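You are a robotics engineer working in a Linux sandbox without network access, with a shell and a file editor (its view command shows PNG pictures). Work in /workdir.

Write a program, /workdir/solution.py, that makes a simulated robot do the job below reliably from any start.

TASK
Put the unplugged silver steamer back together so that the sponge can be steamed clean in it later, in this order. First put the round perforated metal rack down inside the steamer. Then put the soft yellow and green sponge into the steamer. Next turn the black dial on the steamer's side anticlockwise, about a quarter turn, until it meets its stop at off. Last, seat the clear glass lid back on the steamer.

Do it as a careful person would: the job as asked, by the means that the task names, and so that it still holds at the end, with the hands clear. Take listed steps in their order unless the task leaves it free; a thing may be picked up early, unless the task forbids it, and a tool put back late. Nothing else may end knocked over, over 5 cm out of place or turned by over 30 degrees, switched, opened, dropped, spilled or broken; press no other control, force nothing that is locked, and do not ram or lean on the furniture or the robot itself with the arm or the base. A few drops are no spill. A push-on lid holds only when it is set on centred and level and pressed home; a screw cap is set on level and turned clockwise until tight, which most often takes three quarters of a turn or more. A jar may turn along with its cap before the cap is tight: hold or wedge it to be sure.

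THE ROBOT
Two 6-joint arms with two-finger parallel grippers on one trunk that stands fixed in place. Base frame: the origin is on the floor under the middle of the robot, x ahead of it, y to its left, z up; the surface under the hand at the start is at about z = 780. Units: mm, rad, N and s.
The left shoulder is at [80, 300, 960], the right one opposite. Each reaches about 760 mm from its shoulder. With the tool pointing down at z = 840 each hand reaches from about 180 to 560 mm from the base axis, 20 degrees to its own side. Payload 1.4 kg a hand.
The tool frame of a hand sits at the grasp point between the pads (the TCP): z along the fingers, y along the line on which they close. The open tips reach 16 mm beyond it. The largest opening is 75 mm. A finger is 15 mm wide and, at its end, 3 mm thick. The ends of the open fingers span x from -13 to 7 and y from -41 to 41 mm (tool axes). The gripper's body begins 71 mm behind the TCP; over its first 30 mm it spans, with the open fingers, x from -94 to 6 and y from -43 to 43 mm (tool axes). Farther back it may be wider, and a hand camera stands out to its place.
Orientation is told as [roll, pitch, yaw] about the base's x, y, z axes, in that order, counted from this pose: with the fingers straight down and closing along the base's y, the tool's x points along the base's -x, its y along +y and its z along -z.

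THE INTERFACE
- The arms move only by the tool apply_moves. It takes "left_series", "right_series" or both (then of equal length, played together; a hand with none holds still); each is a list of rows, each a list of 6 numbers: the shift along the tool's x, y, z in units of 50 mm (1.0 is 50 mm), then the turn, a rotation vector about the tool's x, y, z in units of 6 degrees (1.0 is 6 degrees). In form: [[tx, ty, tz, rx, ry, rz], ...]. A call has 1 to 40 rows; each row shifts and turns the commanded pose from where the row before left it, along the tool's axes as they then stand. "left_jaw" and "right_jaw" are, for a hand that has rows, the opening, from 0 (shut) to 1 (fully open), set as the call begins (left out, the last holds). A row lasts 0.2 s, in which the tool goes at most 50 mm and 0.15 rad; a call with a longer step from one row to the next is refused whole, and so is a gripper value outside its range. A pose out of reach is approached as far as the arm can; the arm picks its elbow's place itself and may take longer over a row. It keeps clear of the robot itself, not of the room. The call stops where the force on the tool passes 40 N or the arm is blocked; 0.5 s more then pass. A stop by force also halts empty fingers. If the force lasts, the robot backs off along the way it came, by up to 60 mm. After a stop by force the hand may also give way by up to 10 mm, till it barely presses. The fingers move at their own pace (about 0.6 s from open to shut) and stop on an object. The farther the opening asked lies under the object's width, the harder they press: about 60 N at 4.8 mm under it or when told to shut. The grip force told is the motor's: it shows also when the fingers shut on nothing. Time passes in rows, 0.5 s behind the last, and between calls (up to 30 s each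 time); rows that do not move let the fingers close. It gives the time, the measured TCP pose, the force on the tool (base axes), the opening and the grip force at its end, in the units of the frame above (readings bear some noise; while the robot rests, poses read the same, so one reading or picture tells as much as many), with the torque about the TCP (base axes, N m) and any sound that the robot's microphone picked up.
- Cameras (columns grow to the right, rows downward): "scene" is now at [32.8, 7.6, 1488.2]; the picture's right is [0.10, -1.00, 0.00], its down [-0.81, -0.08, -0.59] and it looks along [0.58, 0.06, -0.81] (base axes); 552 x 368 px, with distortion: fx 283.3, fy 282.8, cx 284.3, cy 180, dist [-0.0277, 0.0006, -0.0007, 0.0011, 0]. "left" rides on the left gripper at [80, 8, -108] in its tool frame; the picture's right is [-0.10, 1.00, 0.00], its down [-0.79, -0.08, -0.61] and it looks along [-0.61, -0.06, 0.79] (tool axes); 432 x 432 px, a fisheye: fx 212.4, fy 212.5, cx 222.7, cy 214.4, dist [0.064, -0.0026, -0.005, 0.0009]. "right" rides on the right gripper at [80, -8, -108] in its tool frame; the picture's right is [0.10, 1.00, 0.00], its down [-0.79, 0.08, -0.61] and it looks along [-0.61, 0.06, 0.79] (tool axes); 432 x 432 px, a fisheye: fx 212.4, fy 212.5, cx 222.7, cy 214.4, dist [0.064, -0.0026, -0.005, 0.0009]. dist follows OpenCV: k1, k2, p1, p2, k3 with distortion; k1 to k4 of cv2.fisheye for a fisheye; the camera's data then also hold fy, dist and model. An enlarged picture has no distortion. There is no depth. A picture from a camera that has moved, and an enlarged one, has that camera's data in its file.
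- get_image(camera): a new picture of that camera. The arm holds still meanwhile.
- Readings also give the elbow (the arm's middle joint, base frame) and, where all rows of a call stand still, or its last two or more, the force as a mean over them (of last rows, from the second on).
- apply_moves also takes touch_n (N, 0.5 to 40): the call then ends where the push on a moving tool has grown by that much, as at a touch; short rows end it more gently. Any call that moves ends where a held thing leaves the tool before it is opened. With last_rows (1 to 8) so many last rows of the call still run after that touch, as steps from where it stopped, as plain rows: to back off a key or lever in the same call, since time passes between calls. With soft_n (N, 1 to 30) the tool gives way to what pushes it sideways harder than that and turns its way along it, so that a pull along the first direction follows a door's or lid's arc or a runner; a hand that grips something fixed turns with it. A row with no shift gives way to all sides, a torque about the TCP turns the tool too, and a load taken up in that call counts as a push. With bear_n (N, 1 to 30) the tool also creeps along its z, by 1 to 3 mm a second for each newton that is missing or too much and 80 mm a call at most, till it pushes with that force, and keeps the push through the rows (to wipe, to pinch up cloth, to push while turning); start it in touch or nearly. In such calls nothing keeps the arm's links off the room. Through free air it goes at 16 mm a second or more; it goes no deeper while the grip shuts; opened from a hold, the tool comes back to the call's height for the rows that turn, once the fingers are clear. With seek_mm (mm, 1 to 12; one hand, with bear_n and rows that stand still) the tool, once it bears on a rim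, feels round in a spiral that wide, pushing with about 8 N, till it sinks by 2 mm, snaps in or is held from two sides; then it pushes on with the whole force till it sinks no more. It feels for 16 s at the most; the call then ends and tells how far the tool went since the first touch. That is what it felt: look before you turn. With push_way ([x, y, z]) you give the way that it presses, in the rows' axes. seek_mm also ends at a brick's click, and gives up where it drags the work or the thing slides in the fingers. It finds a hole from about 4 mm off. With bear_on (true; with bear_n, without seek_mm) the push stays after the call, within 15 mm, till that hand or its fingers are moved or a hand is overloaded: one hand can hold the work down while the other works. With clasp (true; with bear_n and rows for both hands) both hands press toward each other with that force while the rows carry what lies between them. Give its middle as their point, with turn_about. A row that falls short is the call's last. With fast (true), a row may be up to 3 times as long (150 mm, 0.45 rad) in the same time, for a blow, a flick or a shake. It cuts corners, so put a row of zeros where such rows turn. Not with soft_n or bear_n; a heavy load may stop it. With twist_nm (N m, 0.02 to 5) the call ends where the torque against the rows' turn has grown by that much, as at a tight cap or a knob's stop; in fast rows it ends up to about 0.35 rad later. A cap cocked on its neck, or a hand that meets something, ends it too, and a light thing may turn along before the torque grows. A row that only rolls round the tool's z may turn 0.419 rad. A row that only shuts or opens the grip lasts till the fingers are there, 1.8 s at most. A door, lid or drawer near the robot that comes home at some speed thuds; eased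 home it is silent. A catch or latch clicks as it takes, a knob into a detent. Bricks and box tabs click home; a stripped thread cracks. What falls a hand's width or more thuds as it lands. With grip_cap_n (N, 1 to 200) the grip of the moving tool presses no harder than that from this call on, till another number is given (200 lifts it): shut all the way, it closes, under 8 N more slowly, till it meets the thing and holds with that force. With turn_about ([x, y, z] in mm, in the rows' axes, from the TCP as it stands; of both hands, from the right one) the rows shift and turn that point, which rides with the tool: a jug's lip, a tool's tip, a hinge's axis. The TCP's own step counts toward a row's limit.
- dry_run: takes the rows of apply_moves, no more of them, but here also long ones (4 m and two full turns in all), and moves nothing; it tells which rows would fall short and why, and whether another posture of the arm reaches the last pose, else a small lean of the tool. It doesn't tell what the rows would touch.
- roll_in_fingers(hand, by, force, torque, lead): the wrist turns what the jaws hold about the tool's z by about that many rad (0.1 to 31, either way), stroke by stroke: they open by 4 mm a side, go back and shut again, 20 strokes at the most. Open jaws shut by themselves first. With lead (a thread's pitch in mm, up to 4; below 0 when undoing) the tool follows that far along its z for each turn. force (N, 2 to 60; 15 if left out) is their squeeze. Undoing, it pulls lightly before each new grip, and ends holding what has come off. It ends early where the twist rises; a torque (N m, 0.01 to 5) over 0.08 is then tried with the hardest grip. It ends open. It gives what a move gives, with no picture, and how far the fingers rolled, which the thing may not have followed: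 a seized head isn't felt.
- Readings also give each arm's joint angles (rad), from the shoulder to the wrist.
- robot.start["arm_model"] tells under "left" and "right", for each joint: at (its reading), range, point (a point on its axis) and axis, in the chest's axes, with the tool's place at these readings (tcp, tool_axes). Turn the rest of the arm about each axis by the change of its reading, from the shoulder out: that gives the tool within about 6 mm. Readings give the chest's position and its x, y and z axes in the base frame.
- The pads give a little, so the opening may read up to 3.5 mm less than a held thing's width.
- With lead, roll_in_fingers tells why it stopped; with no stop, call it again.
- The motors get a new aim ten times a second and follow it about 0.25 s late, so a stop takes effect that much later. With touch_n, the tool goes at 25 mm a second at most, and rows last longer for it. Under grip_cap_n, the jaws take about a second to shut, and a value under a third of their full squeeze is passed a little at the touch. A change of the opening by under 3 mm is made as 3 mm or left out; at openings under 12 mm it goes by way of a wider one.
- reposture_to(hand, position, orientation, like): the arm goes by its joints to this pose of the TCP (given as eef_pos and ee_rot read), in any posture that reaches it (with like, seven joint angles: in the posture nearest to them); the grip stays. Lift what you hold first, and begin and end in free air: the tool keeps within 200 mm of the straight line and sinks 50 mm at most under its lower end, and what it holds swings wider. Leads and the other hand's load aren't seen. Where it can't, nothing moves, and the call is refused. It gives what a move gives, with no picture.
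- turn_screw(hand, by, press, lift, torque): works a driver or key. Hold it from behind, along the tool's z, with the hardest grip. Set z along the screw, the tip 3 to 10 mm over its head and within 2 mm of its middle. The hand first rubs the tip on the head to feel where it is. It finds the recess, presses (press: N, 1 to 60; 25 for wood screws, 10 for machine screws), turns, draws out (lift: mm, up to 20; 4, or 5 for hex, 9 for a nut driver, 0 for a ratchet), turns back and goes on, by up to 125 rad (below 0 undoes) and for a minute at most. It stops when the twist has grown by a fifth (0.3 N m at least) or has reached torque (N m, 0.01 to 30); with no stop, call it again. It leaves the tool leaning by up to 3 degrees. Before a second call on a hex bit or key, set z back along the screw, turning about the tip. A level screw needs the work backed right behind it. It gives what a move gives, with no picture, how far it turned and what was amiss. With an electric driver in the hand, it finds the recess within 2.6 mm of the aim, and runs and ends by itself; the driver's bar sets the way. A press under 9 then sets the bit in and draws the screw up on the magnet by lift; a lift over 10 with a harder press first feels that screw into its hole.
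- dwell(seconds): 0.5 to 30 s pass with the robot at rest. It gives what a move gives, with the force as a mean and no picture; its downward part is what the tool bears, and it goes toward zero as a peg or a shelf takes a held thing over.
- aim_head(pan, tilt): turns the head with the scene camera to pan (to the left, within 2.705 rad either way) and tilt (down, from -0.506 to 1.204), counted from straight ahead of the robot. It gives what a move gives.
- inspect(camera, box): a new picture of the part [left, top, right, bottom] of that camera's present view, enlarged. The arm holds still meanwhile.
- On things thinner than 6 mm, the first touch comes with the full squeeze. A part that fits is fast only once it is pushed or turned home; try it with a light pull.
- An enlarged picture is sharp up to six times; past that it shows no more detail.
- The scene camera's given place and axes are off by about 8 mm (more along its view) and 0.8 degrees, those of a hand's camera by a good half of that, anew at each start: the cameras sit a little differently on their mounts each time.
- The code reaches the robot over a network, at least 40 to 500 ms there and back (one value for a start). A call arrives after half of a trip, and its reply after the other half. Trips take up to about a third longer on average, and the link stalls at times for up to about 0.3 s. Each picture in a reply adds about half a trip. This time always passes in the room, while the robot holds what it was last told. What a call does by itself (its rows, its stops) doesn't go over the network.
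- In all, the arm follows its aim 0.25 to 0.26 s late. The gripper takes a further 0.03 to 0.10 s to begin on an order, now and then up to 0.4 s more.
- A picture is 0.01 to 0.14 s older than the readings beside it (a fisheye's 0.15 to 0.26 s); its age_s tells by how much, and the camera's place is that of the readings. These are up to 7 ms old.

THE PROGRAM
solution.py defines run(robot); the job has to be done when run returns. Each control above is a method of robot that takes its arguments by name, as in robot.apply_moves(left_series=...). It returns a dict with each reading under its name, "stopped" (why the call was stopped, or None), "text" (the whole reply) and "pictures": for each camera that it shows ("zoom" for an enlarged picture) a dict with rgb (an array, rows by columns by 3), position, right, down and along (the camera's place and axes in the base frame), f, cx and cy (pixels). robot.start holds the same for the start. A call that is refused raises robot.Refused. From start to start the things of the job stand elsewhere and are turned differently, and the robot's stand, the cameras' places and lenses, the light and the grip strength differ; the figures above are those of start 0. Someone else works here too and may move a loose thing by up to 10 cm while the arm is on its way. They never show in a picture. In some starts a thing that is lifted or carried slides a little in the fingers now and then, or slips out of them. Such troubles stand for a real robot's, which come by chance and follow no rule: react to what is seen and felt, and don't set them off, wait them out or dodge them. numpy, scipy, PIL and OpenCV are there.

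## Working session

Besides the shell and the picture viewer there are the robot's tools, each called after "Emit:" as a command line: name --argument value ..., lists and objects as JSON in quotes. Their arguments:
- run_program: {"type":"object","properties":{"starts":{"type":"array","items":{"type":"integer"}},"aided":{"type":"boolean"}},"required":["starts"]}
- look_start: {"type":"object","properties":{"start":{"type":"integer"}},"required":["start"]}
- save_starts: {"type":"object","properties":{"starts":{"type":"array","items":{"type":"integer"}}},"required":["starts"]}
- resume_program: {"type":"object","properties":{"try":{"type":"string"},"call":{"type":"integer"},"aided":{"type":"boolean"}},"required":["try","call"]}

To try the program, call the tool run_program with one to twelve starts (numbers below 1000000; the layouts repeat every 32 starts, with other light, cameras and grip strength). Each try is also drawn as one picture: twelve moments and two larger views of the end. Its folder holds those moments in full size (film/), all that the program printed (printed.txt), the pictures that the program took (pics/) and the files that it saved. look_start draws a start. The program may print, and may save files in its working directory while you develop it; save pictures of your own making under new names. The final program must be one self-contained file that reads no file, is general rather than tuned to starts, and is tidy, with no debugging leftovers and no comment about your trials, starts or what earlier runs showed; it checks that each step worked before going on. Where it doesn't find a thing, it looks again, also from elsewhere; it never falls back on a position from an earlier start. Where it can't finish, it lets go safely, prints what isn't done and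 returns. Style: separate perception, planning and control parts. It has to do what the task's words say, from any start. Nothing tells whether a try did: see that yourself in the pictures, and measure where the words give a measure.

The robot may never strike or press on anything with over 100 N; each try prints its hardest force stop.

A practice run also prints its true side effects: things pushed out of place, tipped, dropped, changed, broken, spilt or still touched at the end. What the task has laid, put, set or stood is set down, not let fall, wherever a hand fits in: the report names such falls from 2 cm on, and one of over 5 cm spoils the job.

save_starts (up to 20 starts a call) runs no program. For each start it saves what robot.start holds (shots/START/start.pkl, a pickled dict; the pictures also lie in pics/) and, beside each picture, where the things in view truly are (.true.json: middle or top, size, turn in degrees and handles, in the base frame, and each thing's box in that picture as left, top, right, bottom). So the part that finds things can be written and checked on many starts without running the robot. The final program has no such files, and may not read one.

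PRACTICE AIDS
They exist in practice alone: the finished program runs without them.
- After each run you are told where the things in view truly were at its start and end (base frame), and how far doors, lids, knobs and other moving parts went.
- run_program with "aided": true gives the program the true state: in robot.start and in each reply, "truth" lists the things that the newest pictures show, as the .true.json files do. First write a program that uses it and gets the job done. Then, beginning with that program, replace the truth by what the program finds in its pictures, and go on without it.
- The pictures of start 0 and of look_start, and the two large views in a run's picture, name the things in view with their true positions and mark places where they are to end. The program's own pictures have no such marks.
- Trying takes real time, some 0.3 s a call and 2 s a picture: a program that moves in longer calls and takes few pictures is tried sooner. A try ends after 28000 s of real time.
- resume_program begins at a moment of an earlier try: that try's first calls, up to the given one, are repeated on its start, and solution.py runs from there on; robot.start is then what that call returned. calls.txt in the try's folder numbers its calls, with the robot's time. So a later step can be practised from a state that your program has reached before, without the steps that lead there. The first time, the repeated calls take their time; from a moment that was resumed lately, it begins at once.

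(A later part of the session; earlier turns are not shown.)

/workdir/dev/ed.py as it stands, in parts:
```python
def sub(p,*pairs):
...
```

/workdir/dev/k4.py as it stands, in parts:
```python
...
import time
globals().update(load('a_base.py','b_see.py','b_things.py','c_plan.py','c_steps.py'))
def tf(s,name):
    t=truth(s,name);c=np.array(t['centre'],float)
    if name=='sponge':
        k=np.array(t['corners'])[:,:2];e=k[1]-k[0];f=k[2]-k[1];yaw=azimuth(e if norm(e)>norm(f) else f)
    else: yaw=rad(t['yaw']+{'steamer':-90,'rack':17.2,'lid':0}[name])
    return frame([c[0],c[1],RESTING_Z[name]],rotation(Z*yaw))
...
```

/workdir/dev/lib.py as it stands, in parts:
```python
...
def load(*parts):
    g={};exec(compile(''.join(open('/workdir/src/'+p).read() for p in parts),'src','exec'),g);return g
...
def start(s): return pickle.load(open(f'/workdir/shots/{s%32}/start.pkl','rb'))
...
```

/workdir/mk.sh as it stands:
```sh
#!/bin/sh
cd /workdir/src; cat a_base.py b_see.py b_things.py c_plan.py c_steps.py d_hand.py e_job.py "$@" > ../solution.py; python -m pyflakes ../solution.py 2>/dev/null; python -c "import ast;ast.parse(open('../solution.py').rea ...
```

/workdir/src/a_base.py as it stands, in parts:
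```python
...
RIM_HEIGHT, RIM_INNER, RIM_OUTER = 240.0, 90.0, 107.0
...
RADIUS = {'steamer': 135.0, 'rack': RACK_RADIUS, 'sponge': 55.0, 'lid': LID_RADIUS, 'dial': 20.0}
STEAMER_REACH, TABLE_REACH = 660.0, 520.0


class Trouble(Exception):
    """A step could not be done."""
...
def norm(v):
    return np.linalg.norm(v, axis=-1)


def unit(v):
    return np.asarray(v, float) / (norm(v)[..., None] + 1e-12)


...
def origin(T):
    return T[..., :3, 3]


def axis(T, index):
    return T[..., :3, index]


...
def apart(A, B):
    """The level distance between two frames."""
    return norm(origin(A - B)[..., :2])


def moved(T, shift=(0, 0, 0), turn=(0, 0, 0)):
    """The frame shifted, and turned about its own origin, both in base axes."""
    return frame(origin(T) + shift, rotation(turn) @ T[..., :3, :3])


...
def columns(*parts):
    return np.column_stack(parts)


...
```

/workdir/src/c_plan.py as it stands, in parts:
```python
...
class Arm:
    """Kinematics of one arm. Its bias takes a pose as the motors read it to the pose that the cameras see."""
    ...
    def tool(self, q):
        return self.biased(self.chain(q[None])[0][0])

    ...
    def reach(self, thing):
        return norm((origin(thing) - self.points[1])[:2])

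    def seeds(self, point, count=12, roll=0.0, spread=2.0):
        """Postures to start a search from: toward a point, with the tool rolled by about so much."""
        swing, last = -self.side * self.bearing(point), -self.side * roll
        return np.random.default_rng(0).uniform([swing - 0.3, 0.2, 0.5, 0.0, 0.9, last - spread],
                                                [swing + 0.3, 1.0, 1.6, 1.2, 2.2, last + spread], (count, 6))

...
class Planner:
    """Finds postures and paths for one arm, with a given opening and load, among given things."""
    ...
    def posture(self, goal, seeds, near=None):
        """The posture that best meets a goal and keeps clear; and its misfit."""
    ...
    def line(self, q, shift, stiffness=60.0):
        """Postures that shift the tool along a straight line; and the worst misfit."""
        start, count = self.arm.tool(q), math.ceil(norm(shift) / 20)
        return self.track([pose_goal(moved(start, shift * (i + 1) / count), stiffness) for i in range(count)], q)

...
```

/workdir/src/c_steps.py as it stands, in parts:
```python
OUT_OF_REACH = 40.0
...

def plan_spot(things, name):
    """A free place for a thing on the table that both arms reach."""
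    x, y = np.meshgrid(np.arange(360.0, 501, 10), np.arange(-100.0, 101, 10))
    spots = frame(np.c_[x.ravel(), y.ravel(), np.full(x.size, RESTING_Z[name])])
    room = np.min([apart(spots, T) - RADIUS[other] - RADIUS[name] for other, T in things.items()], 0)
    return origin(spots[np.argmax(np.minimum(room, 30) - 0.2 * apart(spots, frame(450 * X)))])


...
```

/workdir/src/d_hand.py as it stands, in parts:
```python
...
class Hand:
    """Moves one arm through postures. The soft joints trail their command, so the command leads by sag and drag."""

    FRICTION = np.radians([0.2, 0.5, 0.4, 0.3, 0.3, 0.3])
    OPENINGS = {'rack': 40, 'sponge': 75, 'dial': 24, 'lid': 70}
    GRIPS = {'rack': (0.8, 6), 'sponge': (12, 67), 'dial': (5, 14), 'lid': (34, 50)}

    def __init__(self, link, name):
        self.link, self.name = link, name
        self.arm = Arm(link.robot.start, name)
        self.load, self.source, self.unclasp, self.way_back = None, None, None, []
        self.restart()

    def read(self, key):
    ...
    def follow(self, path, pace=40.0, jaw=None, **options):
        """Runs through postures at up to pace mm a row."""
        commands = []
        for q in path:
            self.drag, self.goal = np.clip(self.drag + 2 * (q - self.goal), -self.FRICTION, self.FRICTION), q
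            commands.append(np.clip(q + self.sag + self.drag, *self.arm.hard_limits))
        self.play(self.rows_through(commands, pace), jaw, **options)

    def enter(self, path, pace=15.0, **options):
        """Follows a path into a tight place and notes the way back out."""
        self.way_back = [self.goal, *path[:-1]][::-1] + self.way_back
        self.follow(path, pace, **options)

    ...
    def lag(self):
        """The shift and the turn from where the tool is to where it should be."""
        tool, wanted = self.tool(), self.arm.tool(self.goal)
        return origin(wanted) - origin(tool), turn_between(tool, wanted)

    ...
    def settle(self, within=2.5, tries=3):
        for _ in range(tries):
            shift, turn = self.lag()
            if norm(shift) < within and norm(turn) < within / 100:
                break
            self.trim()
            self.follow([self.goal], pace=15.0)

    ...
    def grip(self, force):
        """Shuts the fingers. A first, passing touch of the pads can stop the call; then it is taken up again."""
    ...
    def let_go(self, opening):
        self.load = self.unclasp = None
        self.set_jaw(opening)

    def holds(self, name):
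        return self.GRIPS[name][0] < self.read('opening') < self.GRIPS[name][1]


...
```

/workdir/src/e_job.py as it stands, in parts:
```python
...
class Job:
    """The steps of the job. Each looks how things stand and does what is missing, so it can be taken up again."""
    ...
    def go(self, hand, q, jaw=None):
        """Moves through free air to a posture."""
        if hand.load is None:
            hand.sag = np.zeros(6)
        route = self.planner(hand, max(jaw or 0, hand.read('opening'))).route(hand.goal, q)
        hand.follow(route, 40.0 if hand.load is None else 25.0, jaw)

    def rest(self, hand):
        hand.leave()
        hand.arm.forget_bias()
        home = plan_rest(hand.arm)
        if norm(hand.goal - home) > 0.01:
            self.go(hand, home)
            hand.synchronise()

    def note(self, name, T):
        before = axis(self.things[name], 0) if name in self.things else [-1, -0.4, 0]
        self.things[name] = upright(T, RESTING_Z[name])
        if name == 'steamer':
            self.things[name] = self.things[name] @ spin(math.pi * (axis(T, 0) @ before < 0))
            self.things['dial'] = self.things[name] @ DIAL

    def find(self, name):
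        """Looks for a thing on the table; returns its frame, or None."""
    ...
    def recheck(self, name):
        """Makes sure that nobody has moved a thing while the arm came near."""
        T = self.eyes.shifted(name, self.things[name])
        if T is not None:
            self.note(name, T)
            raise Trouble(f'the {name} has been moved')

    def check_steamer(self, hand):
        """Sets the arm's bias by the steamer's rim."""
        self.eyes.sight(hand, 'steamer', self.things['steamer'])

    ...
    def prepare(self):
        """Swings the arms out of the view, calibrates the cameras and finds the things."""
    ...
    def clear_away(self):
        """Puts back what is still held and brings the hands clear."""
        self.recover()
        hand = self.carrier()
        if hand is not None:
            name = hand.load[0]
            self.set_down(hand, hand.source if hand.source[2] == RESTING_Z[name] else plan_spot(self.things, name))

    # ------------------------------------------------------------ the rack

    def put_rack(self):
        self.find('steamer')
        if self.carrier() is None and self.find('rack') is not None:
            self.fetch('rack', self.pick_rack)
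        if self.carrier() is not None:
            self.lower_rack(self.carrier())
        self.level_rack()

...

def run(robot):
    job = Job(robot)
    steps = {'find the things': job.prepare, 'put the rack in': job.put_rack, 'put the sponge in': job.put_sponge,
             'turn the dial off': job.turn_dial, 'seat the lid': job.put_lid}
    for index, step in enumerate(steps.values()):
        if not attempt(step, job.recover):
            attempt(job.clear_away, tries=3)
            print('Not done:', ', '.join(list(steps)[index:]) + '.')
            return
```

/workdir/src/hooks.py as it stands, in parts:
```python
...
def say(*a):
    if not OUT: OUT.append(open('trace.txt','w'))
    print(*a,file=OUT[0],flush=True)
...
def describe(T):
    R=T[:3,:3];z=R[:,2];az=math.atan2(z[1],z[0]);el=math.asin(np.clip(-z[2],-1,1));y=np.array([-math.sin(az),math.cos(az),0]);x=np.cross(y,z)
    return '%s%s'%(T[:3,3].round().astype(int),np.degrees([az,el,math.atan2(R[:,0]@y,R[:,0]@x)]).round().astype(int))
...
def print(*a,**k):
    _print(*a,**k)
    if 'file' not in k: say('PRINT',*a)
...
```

View /workdir/runs/018_start62/film.png

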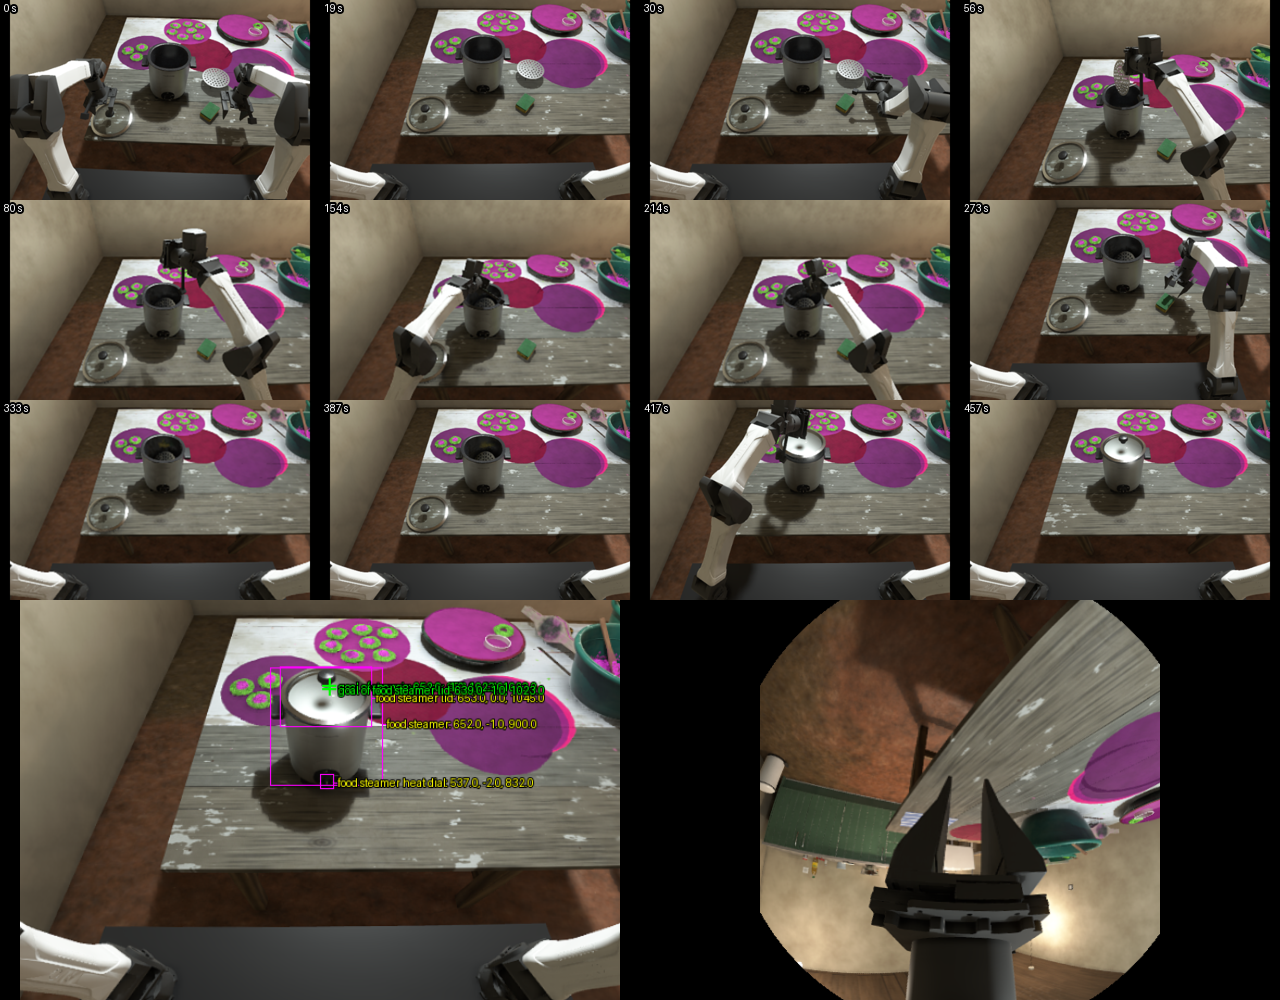

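```bash
cd /workdir/dev; cat > e3.py <<'E'
from ed import sub
sub('c_steps.py',("def plan_spot(",'''def plan_steamer_shift(arms, steamer):
    """The least shift that brings the steamer to where both arms reach down to its floor."""
    x, y = np.meshgrid(*[np.arange(-200.0, 201, 5)] * 2)
    shifts = np.c_[x.ravel(), y.ravel(), np.zeros(x.size)]
    near = np.all([arm.reach(moved(steamer, shifts)) < DEEP_REACH[arm.side] - 25 for arm in arms], 0)
    return shifts[np.argmin(norm(shifts) + 1000 * ~near)]


def rim_goal(steamer, way):
    """The fingers straddle the rim where it faces a way, and lean along it."""
    point = origin(steamer) + way * (RIM_INNER + RIM_OUTER) / 2 - Z * 3
    return lambda T: columns(origin(T) - point, 120 * np.cross(axis(T, 1), way), 25 * (axis(T, 2)[:, 2] + 0.8),
                             60 * np.maximum(axis(T, 0)[:, 2], 0))


def plan_rim_grasp(planner, way, shift):
    """The posture that grasps the rim; and the misfit of that, of coming in to it and of shifting it."""
    steamer = planner.things['steamer']
    q, misfit = planner.posture(rim_goal(steamer, way), planner.arm.seeds(origin(steamer), 12))
    free = Planner(planner.arm, {}, 15)
    return q, misfit + planner.line(q, -100 * axis(planner.arm.tool(q), 2))[1] + free.line(q, shift)[1]


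def plan_spot('''))
sub('a_base.py',("STEAMER_REACH, TABLE_REACH = 660.0, 520.0","STEAMER_REACH, TABLE_REACH = 660.0, 520.0\nDEEP_REACH = {1: 575.0, -1: 605.0}"))
sub('d_hand.py',("OPENINGS = {","OPENINGS = {'steamer': 52, "),("GRIPS = {","GRIPS = {'steamer': (2, 28), "))
sub('e_job.py',("    # ------------------------------------------------------------ the rack\n",'''    # ------------------------------------------------------------ the steamer

    def slide_steamer(self, shift):
        """Takes the steamer by the near side of its rim and slides it over the table."""
        steamer = self.things['steamer']
        way = unit(shift) * -np.sign(shift[0])
        plans = [(hand, *plan_rim_grasp(self.planner(hand, 52), way, shift)) for hand in self.hands]
        hand, grasp, misfit = min(plans, key=lambda plan: plan[2])
        if misfit > OUT_OF_REACH:
            raise Trouble("the steamer's rim is out of reach")
        planner = self.planner(hand, 52)

        def approach(q):
            q = planner.posture(rim_goal(steamer, way), q, near=q)[0]
            return planner.line(q, -100 * axis(hand.arm.tool(q), 2))[0][::-1] + [q]

        self.go(hand, approach(grasp)[0], jaw=52)
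        self.recheck('steamer')
        self.check_steamer(hand)
        path = approach(grasp)
        hand.enter(path[:4], 20.0)
        hand.settle()
        hand.unclasp = 52
        hand.enter(path[4:], 10.0)
        hand.grip(200)
        if not hand.holds('steamer'):
            raise Trouble("the fingers missed the steamer's rim")
        free, hand.way_back = Planner(hand.arm, {}, 15), []
        ease = Z * (6 if shift @ way > 0 else 0)
        path = free.line(hand.goal, ease)[0] if norm(ease) else [hand.goal]
        for q in path + free.line(path[-1], shift)[0]:
            hand.follow([q], 8.0)
        hand.follow(free.line(hand.goal, -ease - hand.lag()[0] * [1, 1, 0])[0], 6.0)
        hand.let_go(52)
        self.note('steamer', moved(steamer, shift))
        hand.follow(free.line(hand.goal, -60 * axis(hand.tool(), 2))[0], 15.0)
        self.rest(hand)

    # ------------------------------------------------------------ the rack
'''))
open('/workdir/src/x4.py','w').write('''def run(robot):
    job=JOB[0]=Job(robot);job.prepare();job.find('rack')
    S=job.find('steamer');shift=plan_steamer_shift([h.arm for h in job.hands],S);say('shift',shift)
    job.slide_steamer(shift)
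    S2=job.find('steamer');say('moved',origin(S2-S))
    job.slide_steamer(origin(S-S2))
    say('left',origin(job.find('steamer')-S))
''')
E
python e3.py; cd ..; ./mk.sh hooks.py x4.py; cd dev; cat > k7.py <<'E'
from k4 import *
globals().update(load('a_base.py','b_see.py','b_things.py','c_plan.py','c_steps.py','d_hand.py','hooks.py'))
import builtins;print=builtins.print
for s in range(32):
    T={n:tf(s,n) for n in('steamer','rack','sponge','lid')};st=start(s);A=[Arm(st,n) for n in('left','right')]
    if all(a.reach(T['steamer'])<DEEP_REACH[a.side] for a in A): continue
    sh=plan_steamer_shift(A,T['steamer']);way=unit(sh);S2=moved(T['steamer'],sh)
    print(s,sh[:2],'room',[round(apart(S2,T[n])-RADIUS[n]-107) for n in('rack','sponge','lid')],end=' ')
    for th,shift in((T,sh),({**T,'steamer':S2},-sh)):
      for a in A:
        q,m=plan_rim_grasp(Planner(a,th,52),way,shift);print('| %.0f'%m,'['+describe(a.tool(q)).split('][')[1],end=' ')
    print()
E
python k7.py
```

```text
Traceback (most recent call last):
  File "/workdir/dev/k7.py", line 7, in <module>
    sh=plan_steamer_shift(A,T['steamer']);way=unit(sh);S2=moved(T['steamer'],sh)
  File "src", line 723, in plan_steamer_shift
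ValueError: operands could not be broadcast together with shapes (6561,) (2,) 
```

```bash
cd /workdir; ls; wc -l src/*; cat mk.sh; cat src/a_base.py src/c_plan.py
```

```text
dev
mk.sh
pics
runs
shots
solution.py
src
src_015
src_017
start0
  142 src/a_base.py
  156 src/b_see.py
  157 src/b_things.py
  229 src/c_plan.py
  203 src/c_steps.py
  247 src/d_hand.py
  524 src/e_job.py
   81 src/hooks.py
   32 src/x1.py
   16 src/x2.py
    4 src/x3.py
    7 src/x4.py
 1798 total
#!/bin/sh
cd /workdir/src; cat a_base.py b_see.py b_things.py c_plan.py c_steps.py d_hand.py e_job.py "$@" > ../solution.py; python -m pyflakes ../solution.py 2>/dev/null; python -c "import ast;ast.parse(open('../solution.py').read())"
"""Puts the steamer together: rack in, sponge in, dial to off, lid on.

Lengths are in mm, angles in rad. A frame is a 4 x 4 pose; most functions also take stacks of them.
The frames of the things:
  steamer  middle of the rim, x out through the dial, z up
  dial     middle of the face that bears the bar, z outward, x to the right and y up as one faces it
  rack     middle of the plate's top, x toward a leg, z up
  sponge   middle, x along its length, z through the green face
  lid      middle of the rim's underside, z through the knob
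"""
import contextlib
import math

import cv2
import numpy as np
from scipy.spatial.transform import Rotation

rad = math.radians
X, Y, Z = np.eye(3)

TABLE_Z = 780.0
TRUNK_FRONT, TRUNK_TOP = 150.0, 900.0
RIM_HEIGHT, RIM_INNER, RIM_OUTER = 240.0, 90.0, 107.0
POT_DEPTH = 185.0
DIAL = np.array([[0, 0, 1, 115.0], [1, 0, 0, 0], [0, 1, 0, -188.0], [0, 0, 0, 1]])
DIAL_OFF = math.pi / 2
RACK_RADIUS, RACK_HEIGHT = 80.0, 60.0
SPONGE_HALF = np.array([45.0, 30.0, 16.0])
LID_RADIUS, LID_SKIRT, KNOB_HEIGHT = 107.0, 6.5, 55.0
RESTING_Z = {'steamer': TABLE_Z + RIM_HEIGHT, 'rack': TABLE_Z + RACK_HEIGHT,
             'sponge': TABLE_Z + SPONGE_HALF[2], 'lid': TABLE_Z}
RADIUS = {'steamer': 135.0, 'rack': RACK_RADIUS, 'sponge': 55.0, 'lid': LID_RADIUS, 'dial': 20.0}
STEAMER_REACH, TABLE_REACH = 660.0, 520.0
DEEP_REACH = {1: 575.0, -1: 605.0}


class Trouble(Exception):
    """A step could not be done."""


# ---------------------------------------------------------------- geometry

def norm(v):
    return np.linalg.norm(v, axis=-1)


def unit(v):
    return np.asarray(v, float) / (norm(v)[..., None] + 1e-12)


def heading(angle):
    return np.stack([np.cos(angle), np.sin(angle), np.zeros_like(angle, float)], -1)


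def azimuth(v):
    return np.arctan2(v[..., 1], v[..., 0])


def wrap(angle, period=2 * math.pi):
    return (angle + period / 2) % period - period / 2


def rotation(vector):
    return Rotation.from_rotvec(np.array(vector, float)).as_matrix()


def frame(position=(0, 0, 0), axes=np.eye(3)):
    T = np.zeros(np.broadcast_shapes(np.shape(position)[:-1], np.shape(axes)[:-2]) + (4, 4))
    T[..., :3, :3], T[..., :3, 3], T[..., 3, 3] = axes, position, 1
    return T


def origin(T):
    return T[..., :3, 3]


def axis(T, index):
    return T[..., :3, index]


def tilt(T):
    return np.arccos(np.clip(T[..., 2, 2], -1, 1))


def place(T, points):
    return points @ np.swapaxes(T[..., :3, :3], -1, -2) + T[..., None, :3, 3]


def apart(A, B):
    """The level distance between two frames."""
    return norm(origin(A - B)[..., :2])


def moved(T, shift=(0, 0, 0), turn=(0, 0, 0)):
    """The frame shifted, and turned about its own origin, both in base axes."""
    return frame(origin(T) + shift, rotation(turn) @ T[..., :3, :3])


def turn_between(A, B):
    return Rotation.from_matrix(B[..., :3, :3] @ np.swapaxes(A[..., :3, :3], -1, -2)).as_rotvec()


def spin(angle):
    return frame(axes=rotation(np.multiply.outer(angle, Z)))


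def turns_about_z(period, count):
    return spin(period * (np.arange(count) - count // 2) / count)


def tool_axes(bearing, dip, roll=0.0):
    """Fingers along a bearing, dipping below level; at roll 0 the hand camera hangs underneath."""
    z = heading(bearing) * math.cos(dip) - Z * math.sin(dip)
    y = heading(bearing + math.pi / 2)
    return np.c_[np.cross(y, z), y, z] @ rotation(Z * roll)


def columns(*parts):
    return np.column_stack(parts)


def outside(value, low, high):
    return value - np.clip(value, low, high)


def search(score, start, spread, rounds=12, count=200):
    """Climbs a batched score by the cross-entropy method; returns the best parameters and their score."""
    random = np.random.default_rng(0)
    mean, scale = np.array(start, float), np.array(spread, float)
    best, shape = mean, np.eye(len(mean))
    for _ in range(rounds):
        steps = random.standard_normal((count, len(mean))) @ np.linalg.cholesky(shape).T
        trials = np.vstack([best, mean, mean + steps * scale])
        values = score(trials)
        order = np.argsort(-values)
        best, value = trials[order[0]], values[order[0]]
        elite = trials[order[:count // 8]]
        offsets = (elite - mean) / np.maximum(scale, 1e-9)
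        shape = 0.3 * shape + 0.7 * offsets.T @ offsets / len(elite) + 1e-9 * np.eye(len(mean))
        mean = elite.mean(0)
    return best, float(value)


# ---------------------------------------------------------------- planning

def corner(a, b):
    """Signed distance to the region where both signed distances are negative."""
    return np.hypot(np.maximum(a, 0), np.maximum(b, 0)) + np.minimum(np.maximum(a, b), 0)


def distance_to(name, thing, points):
    x, y, z = np.moveaxis((points - origin(thing)) @ thing[:3, :3], -1, 0)
    r = np.hypot(x, y)
    if name == 'steamer':
        wall = corner(np.maximum(r - RIM_OUTER + np.minimum(-0.03 * z, 4), RIM_INNER + 0.04 * z - r), z)
        return np.minimum(wall, corner(corner(np.abs(np.abs(y) - 118) - 17, np.abs(x) - 38), np.abs(z + 38) - 10))
    if name == 'dial':
        return corner(r - 17, np.abs(z + 3) - 13)
    if name == 'sponge':
        return corner(corner(np.abs(x) - SPONGE_HALF[0], np.abs(y) - SPONGE_HALF[1]), np.abs(z) - SPONGE_HALF[2])
    if name == 'rack':
        return corner(r - RACK_RADIUS, z)
    return np.minimum(corner(r - LID_RADIUS, z - 38 + 24 * (r / LID_RADIUS) ** 2), corner(r - 22, z - 63))


def limb_distance(points, start, end):
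    limb, offset = (end - start)[:, None], points - start[:, None]
    share = np.clip((offset * limb).sum(-1) / (limb * limb).sum(-1), 0, 1)[..., None]
    return norm(offset - share * limb)


def hand_spheres(opening, side):
    """Spheres (x, y, z, radius) that cover the fingers, the gripper and its camera, in the tool frame."""
    spheres = [[-44, 0, z, 31] for z in (-110, -130, -150)] + [[-82, 0, -104, 14], [-44, 0, -170, 38]]
    spheres += [[x, side * 6, -128, 8] for x in range(-5, 75, 12)] + [[88, side * 8, -128, 21]]
    finger_edges = (((6, 1.5, 13), (6, 5, -15)), ((6, 9, -26), (6, 25, -58)), ((-6, 1.5, 13), (-30, 5, -12)),
                    ((-45, 9, -24), (-90, 25, -59)), ((6, 25, -66), (-90, 25, -66)))
    for sign in (-1, 1):
        for a, b in finger_edges:
            spheres += [[x, sign * (y + opening / 2), z, 2] for x, y, z in np.linspace(a, b, 4)]
        spheres += [[x, sign * 39, z, 4] for x in (2, -21, -44, -67, -90) for z in (-75, -92)]
        spheres += [[x, sign * 14, z, 4] for x in (2, -90) for z in (-75, -92)]
    spheres = np.array(spheres, float)
    spheres[:, 3] += 4 + 0.04 * norm(spheres[:, :3])
    return spheres


def load_spheres(name, hold):
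    """Spheres that cover a thing held at the given frame within the tool frame."""
    around = heading(np.arange(24) * math.pi / 12)
    if name == 'rack':
        legs = around[::8]
        points = np.vstack([around * RACK_RADIUS, legs * 52 - Z * 30, legs * 46 - Z * 57])
    elif name == 'lid':
        points = around * LID_RADIUS
    else:
        points = np.array([[x, y, z] for x in (-1, 0, 1) for y in (-1, 1) for z in (-1, 1)]) * SPONGE_HALF
    return np.c_[place(hold, points), np.full(len(points), 4.5)]


class Arm:
    """Kinematics of one arm. Its bias takes a pose as the motors read it to the pose that the cameras see."""

    JOINTS = [0, 1, 3, 4, 5, 6]

    def __init__(self, start, name):
        model, chest = start['arm_model'][name], np.array(start['chest position'])
        at, point, span, axes = (np.array(model[key], float)[self.JOINTS] for key in ('at', 'point', 'range', 'axis'))
        self.side = 1 if name == 'left' else -1
        self.at, self.points = at, point + chest
        self.crosses = [np.cross(np.eye(3), unit(a)) for a in axes]
        self.end = frame(model['tcp'] + chest, Rotation.from_matrix(np.array(model['tool_axes']).T).as_matrix())
        self.hard_limits, self.limits = span.T + [[0.01], [-0.01]], span.T + [[0.08], [-0.08]]
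        self.hard_limits[0, 2], self.limits[0, 2] = 0.27, 0.45
        self.forget_bias()

    def forget_bias(self):
        self.bias_shift, self.bias_turn = np.zeros(3), np.zeros(3)

    def biased(self, reading):
        return moved(reading, self.bias_shift, self.bias_turn)

    def set_bias(self, reading, seen):
        self.bias_shift, self.bias_turn = origin(seen) - origin(reading), turn_between(reading, seen)

    def chain(self, q):
        """Tool frames, as they would be read, and joint places for a stack of postures."""
        R, t, joints = np.tile(np.eye(3), (len(q), 1, 1)), np.zeros((len(q), 3)), []
        for i, K in enumerate(self.crosses):
            joints.append(R @ self.points[i] + t)
            angle = (q[:, i] - self.at[i])[:, None, None]
            R = R @ (np.eye(3) + np.sin(angle) * K + (1 - np.cos(angle)) * (K @ K))
            t = joints[-1] - R @ self.points[i]
        return frame(t, R) @ self.end, np.stack(joints, 1)

    def tool(self, q):
        return self.biased(self.chain(q[None])[0][0])

    def body(self, q, spheres):
        """Tool frames; centres and radii of spheres that cover the hand and the arm; their distance to the robot."""
        reading, joints = self.chain(q)
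        shoulder, elbow, wrist, knuckle = np.moveaxis(joints[:, 1:5], 1, 0)
        forearm = [wrist + (elbow - wrist) * share for share in np.linspace(0, 1, 6)]
        limbs = np.stack([knuckle, (knuckle + wrist) / 2, *forearm], 1)
        own = np.concatenate([place(reading, spheres[:, :3]), limbs], 1)
        distance = corner(own[..., 0] - TRUNK_FRONT, own[..., 2] - TRUNK_TOP)
        distance[:, :-6] = np.minimum(distance[:, :-6], limb_distance(own[:, :-6], shoulder, elbow) - 65)
        T = self.biased(reading)
        points = np.concatenate([place(T, spheres[:, :3]), limbs + self.bias_shift], 1)
        return T, points, np.r_[spheres[:, 3], 45, 45, [52] * 6], distance

    def bearing(self, point):
        return azimuth(point - self.points[0])

    def reach(self, thing):
        return norm((origin(thing) - self.points[1])[:2])

    def seeds(self, point, count=12, roll=0.0, spread=2.0):
        """Postures to start a search from: toward a point, with the tool rolled by about so much."""
        swing, last = -self.side * self.bearing(point), -self.side * roll
        return np.random.default_rng(0).uniform([swing - 0.3, 0.2, 0.5, 0.0, 0.9, last - spread],
                                                [swing + 0.3, 1.0, 1.6, 1.2, 2.2, last + spread], (count, 6))

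    def solve(self, residual, seeds, rounds=40):
        """Least squares over the joints from several seeds at once; returns the postures and misfits, best first."""
        low, high = self.limits
        q = np.clip(np.atleast_2d(seeds), low, high)
        damping, r = np.full(len(q), 300.0), residual(q)
        for _ in range(rounds):
            nudged = residual((q[:, None] + 1e-4 * np.eye(6)).reshape(-1, 6)).reshape(len(q), 6, -1)
            J = (nudged - r[:, None]) / 1e-4
            slope = (J @ r[..., None])[..., 0]
            free = ~(((q <= low) & (slope > 0)) | ((q >= high) & (slope < 0)))
            J = J * free[..., None]
            normal = J @ J.transpose(0, 2, 1) + damping[:, None, None] * np.eye(6)
            step = -np.linalg.solve(normal, (slope * free)[..., None])[..., 0]
            trial = np.clip(q + step * np.minimum(1, 0.4 / (np.abs(step).max(1, keepdims=True) + 1e-9)), low, high)
            trial_r = residual(trial)
            better = norm(trial_r) < norm(r)
            q[better], r[better] = trial[better], trial_r[better]
            damping = np.clip(np.where(better, damping / 3, damping * 5), 1e-2, 1e9)
            if np.abs(step).max() < 2e-4:
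                break
        order = np.argsort(norm(r))
        return q[order], norm(r)[order]


def pose_goal(target, stiffness=100.0):
    """Residuals that draw the tool to a frame; the stiffness weighs turns against shifts."""
    return lambda T: columns(origin(T) - origin(target), stiffness * (T - target)[:, :3, :3].reshape(-1, 9))


class Planner:
    """Finds postures and paths for one arm, with a given opening and load, among given things."""

    def __init__(self, arm, things, opening, load=None, without=None, margin=0.0):
        self.arm, self.load, self.margin = arm, load, margin
        self.things = {name: thing for name, thing in things.items() if name != without}
        self.spheres = hand_spheres(opening, arm.side)
        if load is not None:
            self.spheres = np.vstack([self.spheres, load_spheres(*load)])

    def gaps(self, q):
        """Tool frames, and how far each sphere of the arm is from the nearest thing."""
        T, points, radii, distance = self.arm.body(q, self.spheres)
        distance = np.minimum(distance, points[..., 2] - TABLE_Z - np.clip(0.1 * norm(points - origin(T)[:, None]) - 7, -5, 10))
        for name, thing in self.things.items():
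            distance = np.minimum(distance, distance_to(name, thing, points))
        return T, distance - radii - self.margin

    def posture(self, goal, seeds, near=None):
        """The posture that best meets a goal and keeps clear; and its misfit."""
        def residual(q):
            T, gaps = self.gaps(q)
            return columns(goal(T), 2 * np.minimum(gaps, 0), 20 * (q - (q if near is None else near)))

        if np.ndim(seeds) == 2:
            seeds = np.vstack([seeds, self.arm.solve(lambda q: goal(self.arm.biased(self.arm.chain(q)[0])), seeds, 8)[0]])
        postures, misfits = self.arm.solve(residual, seeds)
        return postures[0], float(misfits[0])

    def track(self, goals, q):
        """Postures that meet one goal after another, each near the one before; and the worst misfit."""
        path, worst = [], 0.0
        for goal in goals:
            q, misfit = self.posture(goal, q, near=q)
            path.append(q)
            worst = max(worst, misfit)
        return path, worst

    def line(self, q, shift, stiffness=60.0):
        """Postures that shift the tool along a straight line; and the worst misfit."""
        start, count = self.arm.tool(q), math.ceil(norm(shift) / 20)
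        return self.track([pose_goal(moved(start, shift * (i + 1) / count), stiffness) for i in range(count)], q)

    def route(self, start, end, berth=40.0):
        """A path through free air: the straight one in joint space, bent where it passes too near to something."""
        share = np.linspace(0, 1, 21)[1:, None]

        def paths(bends):
            bent = np.sin(math.pi * share) * bends[:, None, :6] + np.sin(2 * math.pi * share) * bends[:, None, 6:]
            return np.clip(start + share * (end - start) + bent, *self.arm.hard_limits)

        def score(bends):
            gaps = self.gaps(paths(bends).reshape(-1, 6))[1].min(1).reshape(len(bends), -1)
            crowding = np.maximum(berth - gaps, 0) ** 2 + 20 * np.maximum(8 - gaps, 0) ** 2
            return -crowding.mean(1) - 400 * norm(bends) ** 2

        bends = np.zeros(12)
        if score(bends[None])[0] < -10:
            bends = search(score, bends, [0.25] * 6 + [0.12] * 6, rounds=12, count=64)[0]
        return list(paths(bends[None])[0])


def plan_rest(arm):
    """A posture swung out to the side, clear of the work and of the scene camera's view."""
    bearing = arm.side * rad(62)
    target = frame(arm.points[0] * [1, 1, 0] + heading(bearing) * 370 + Z * 1010, tool_axes(bearing, rad(60)))
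    return Planner(arm, {}, 75).posture(pose_goal(target), arm.seeds(origin(target), 4))[0]


def plan_look(planner, point, eye):
    """A posture from which the hand camera, as near to the given eye as it gets, sees a point past the fingers."""
    side = planner.arm.side
    lens, gaze = np.array([[80.0, 8.0 * side, -108.0]]), unit([-0.35, -0.04 * side, 0.94])

    def goal(T):
        camera = place(T, lens)[:, 0]
        return columns(0.25 * (camera - eye), 70 * (T[:, :3, :3] @ gaze - unit(point - camera)))
    return planner.posture(goal, planner.arm.seeds(point))
```

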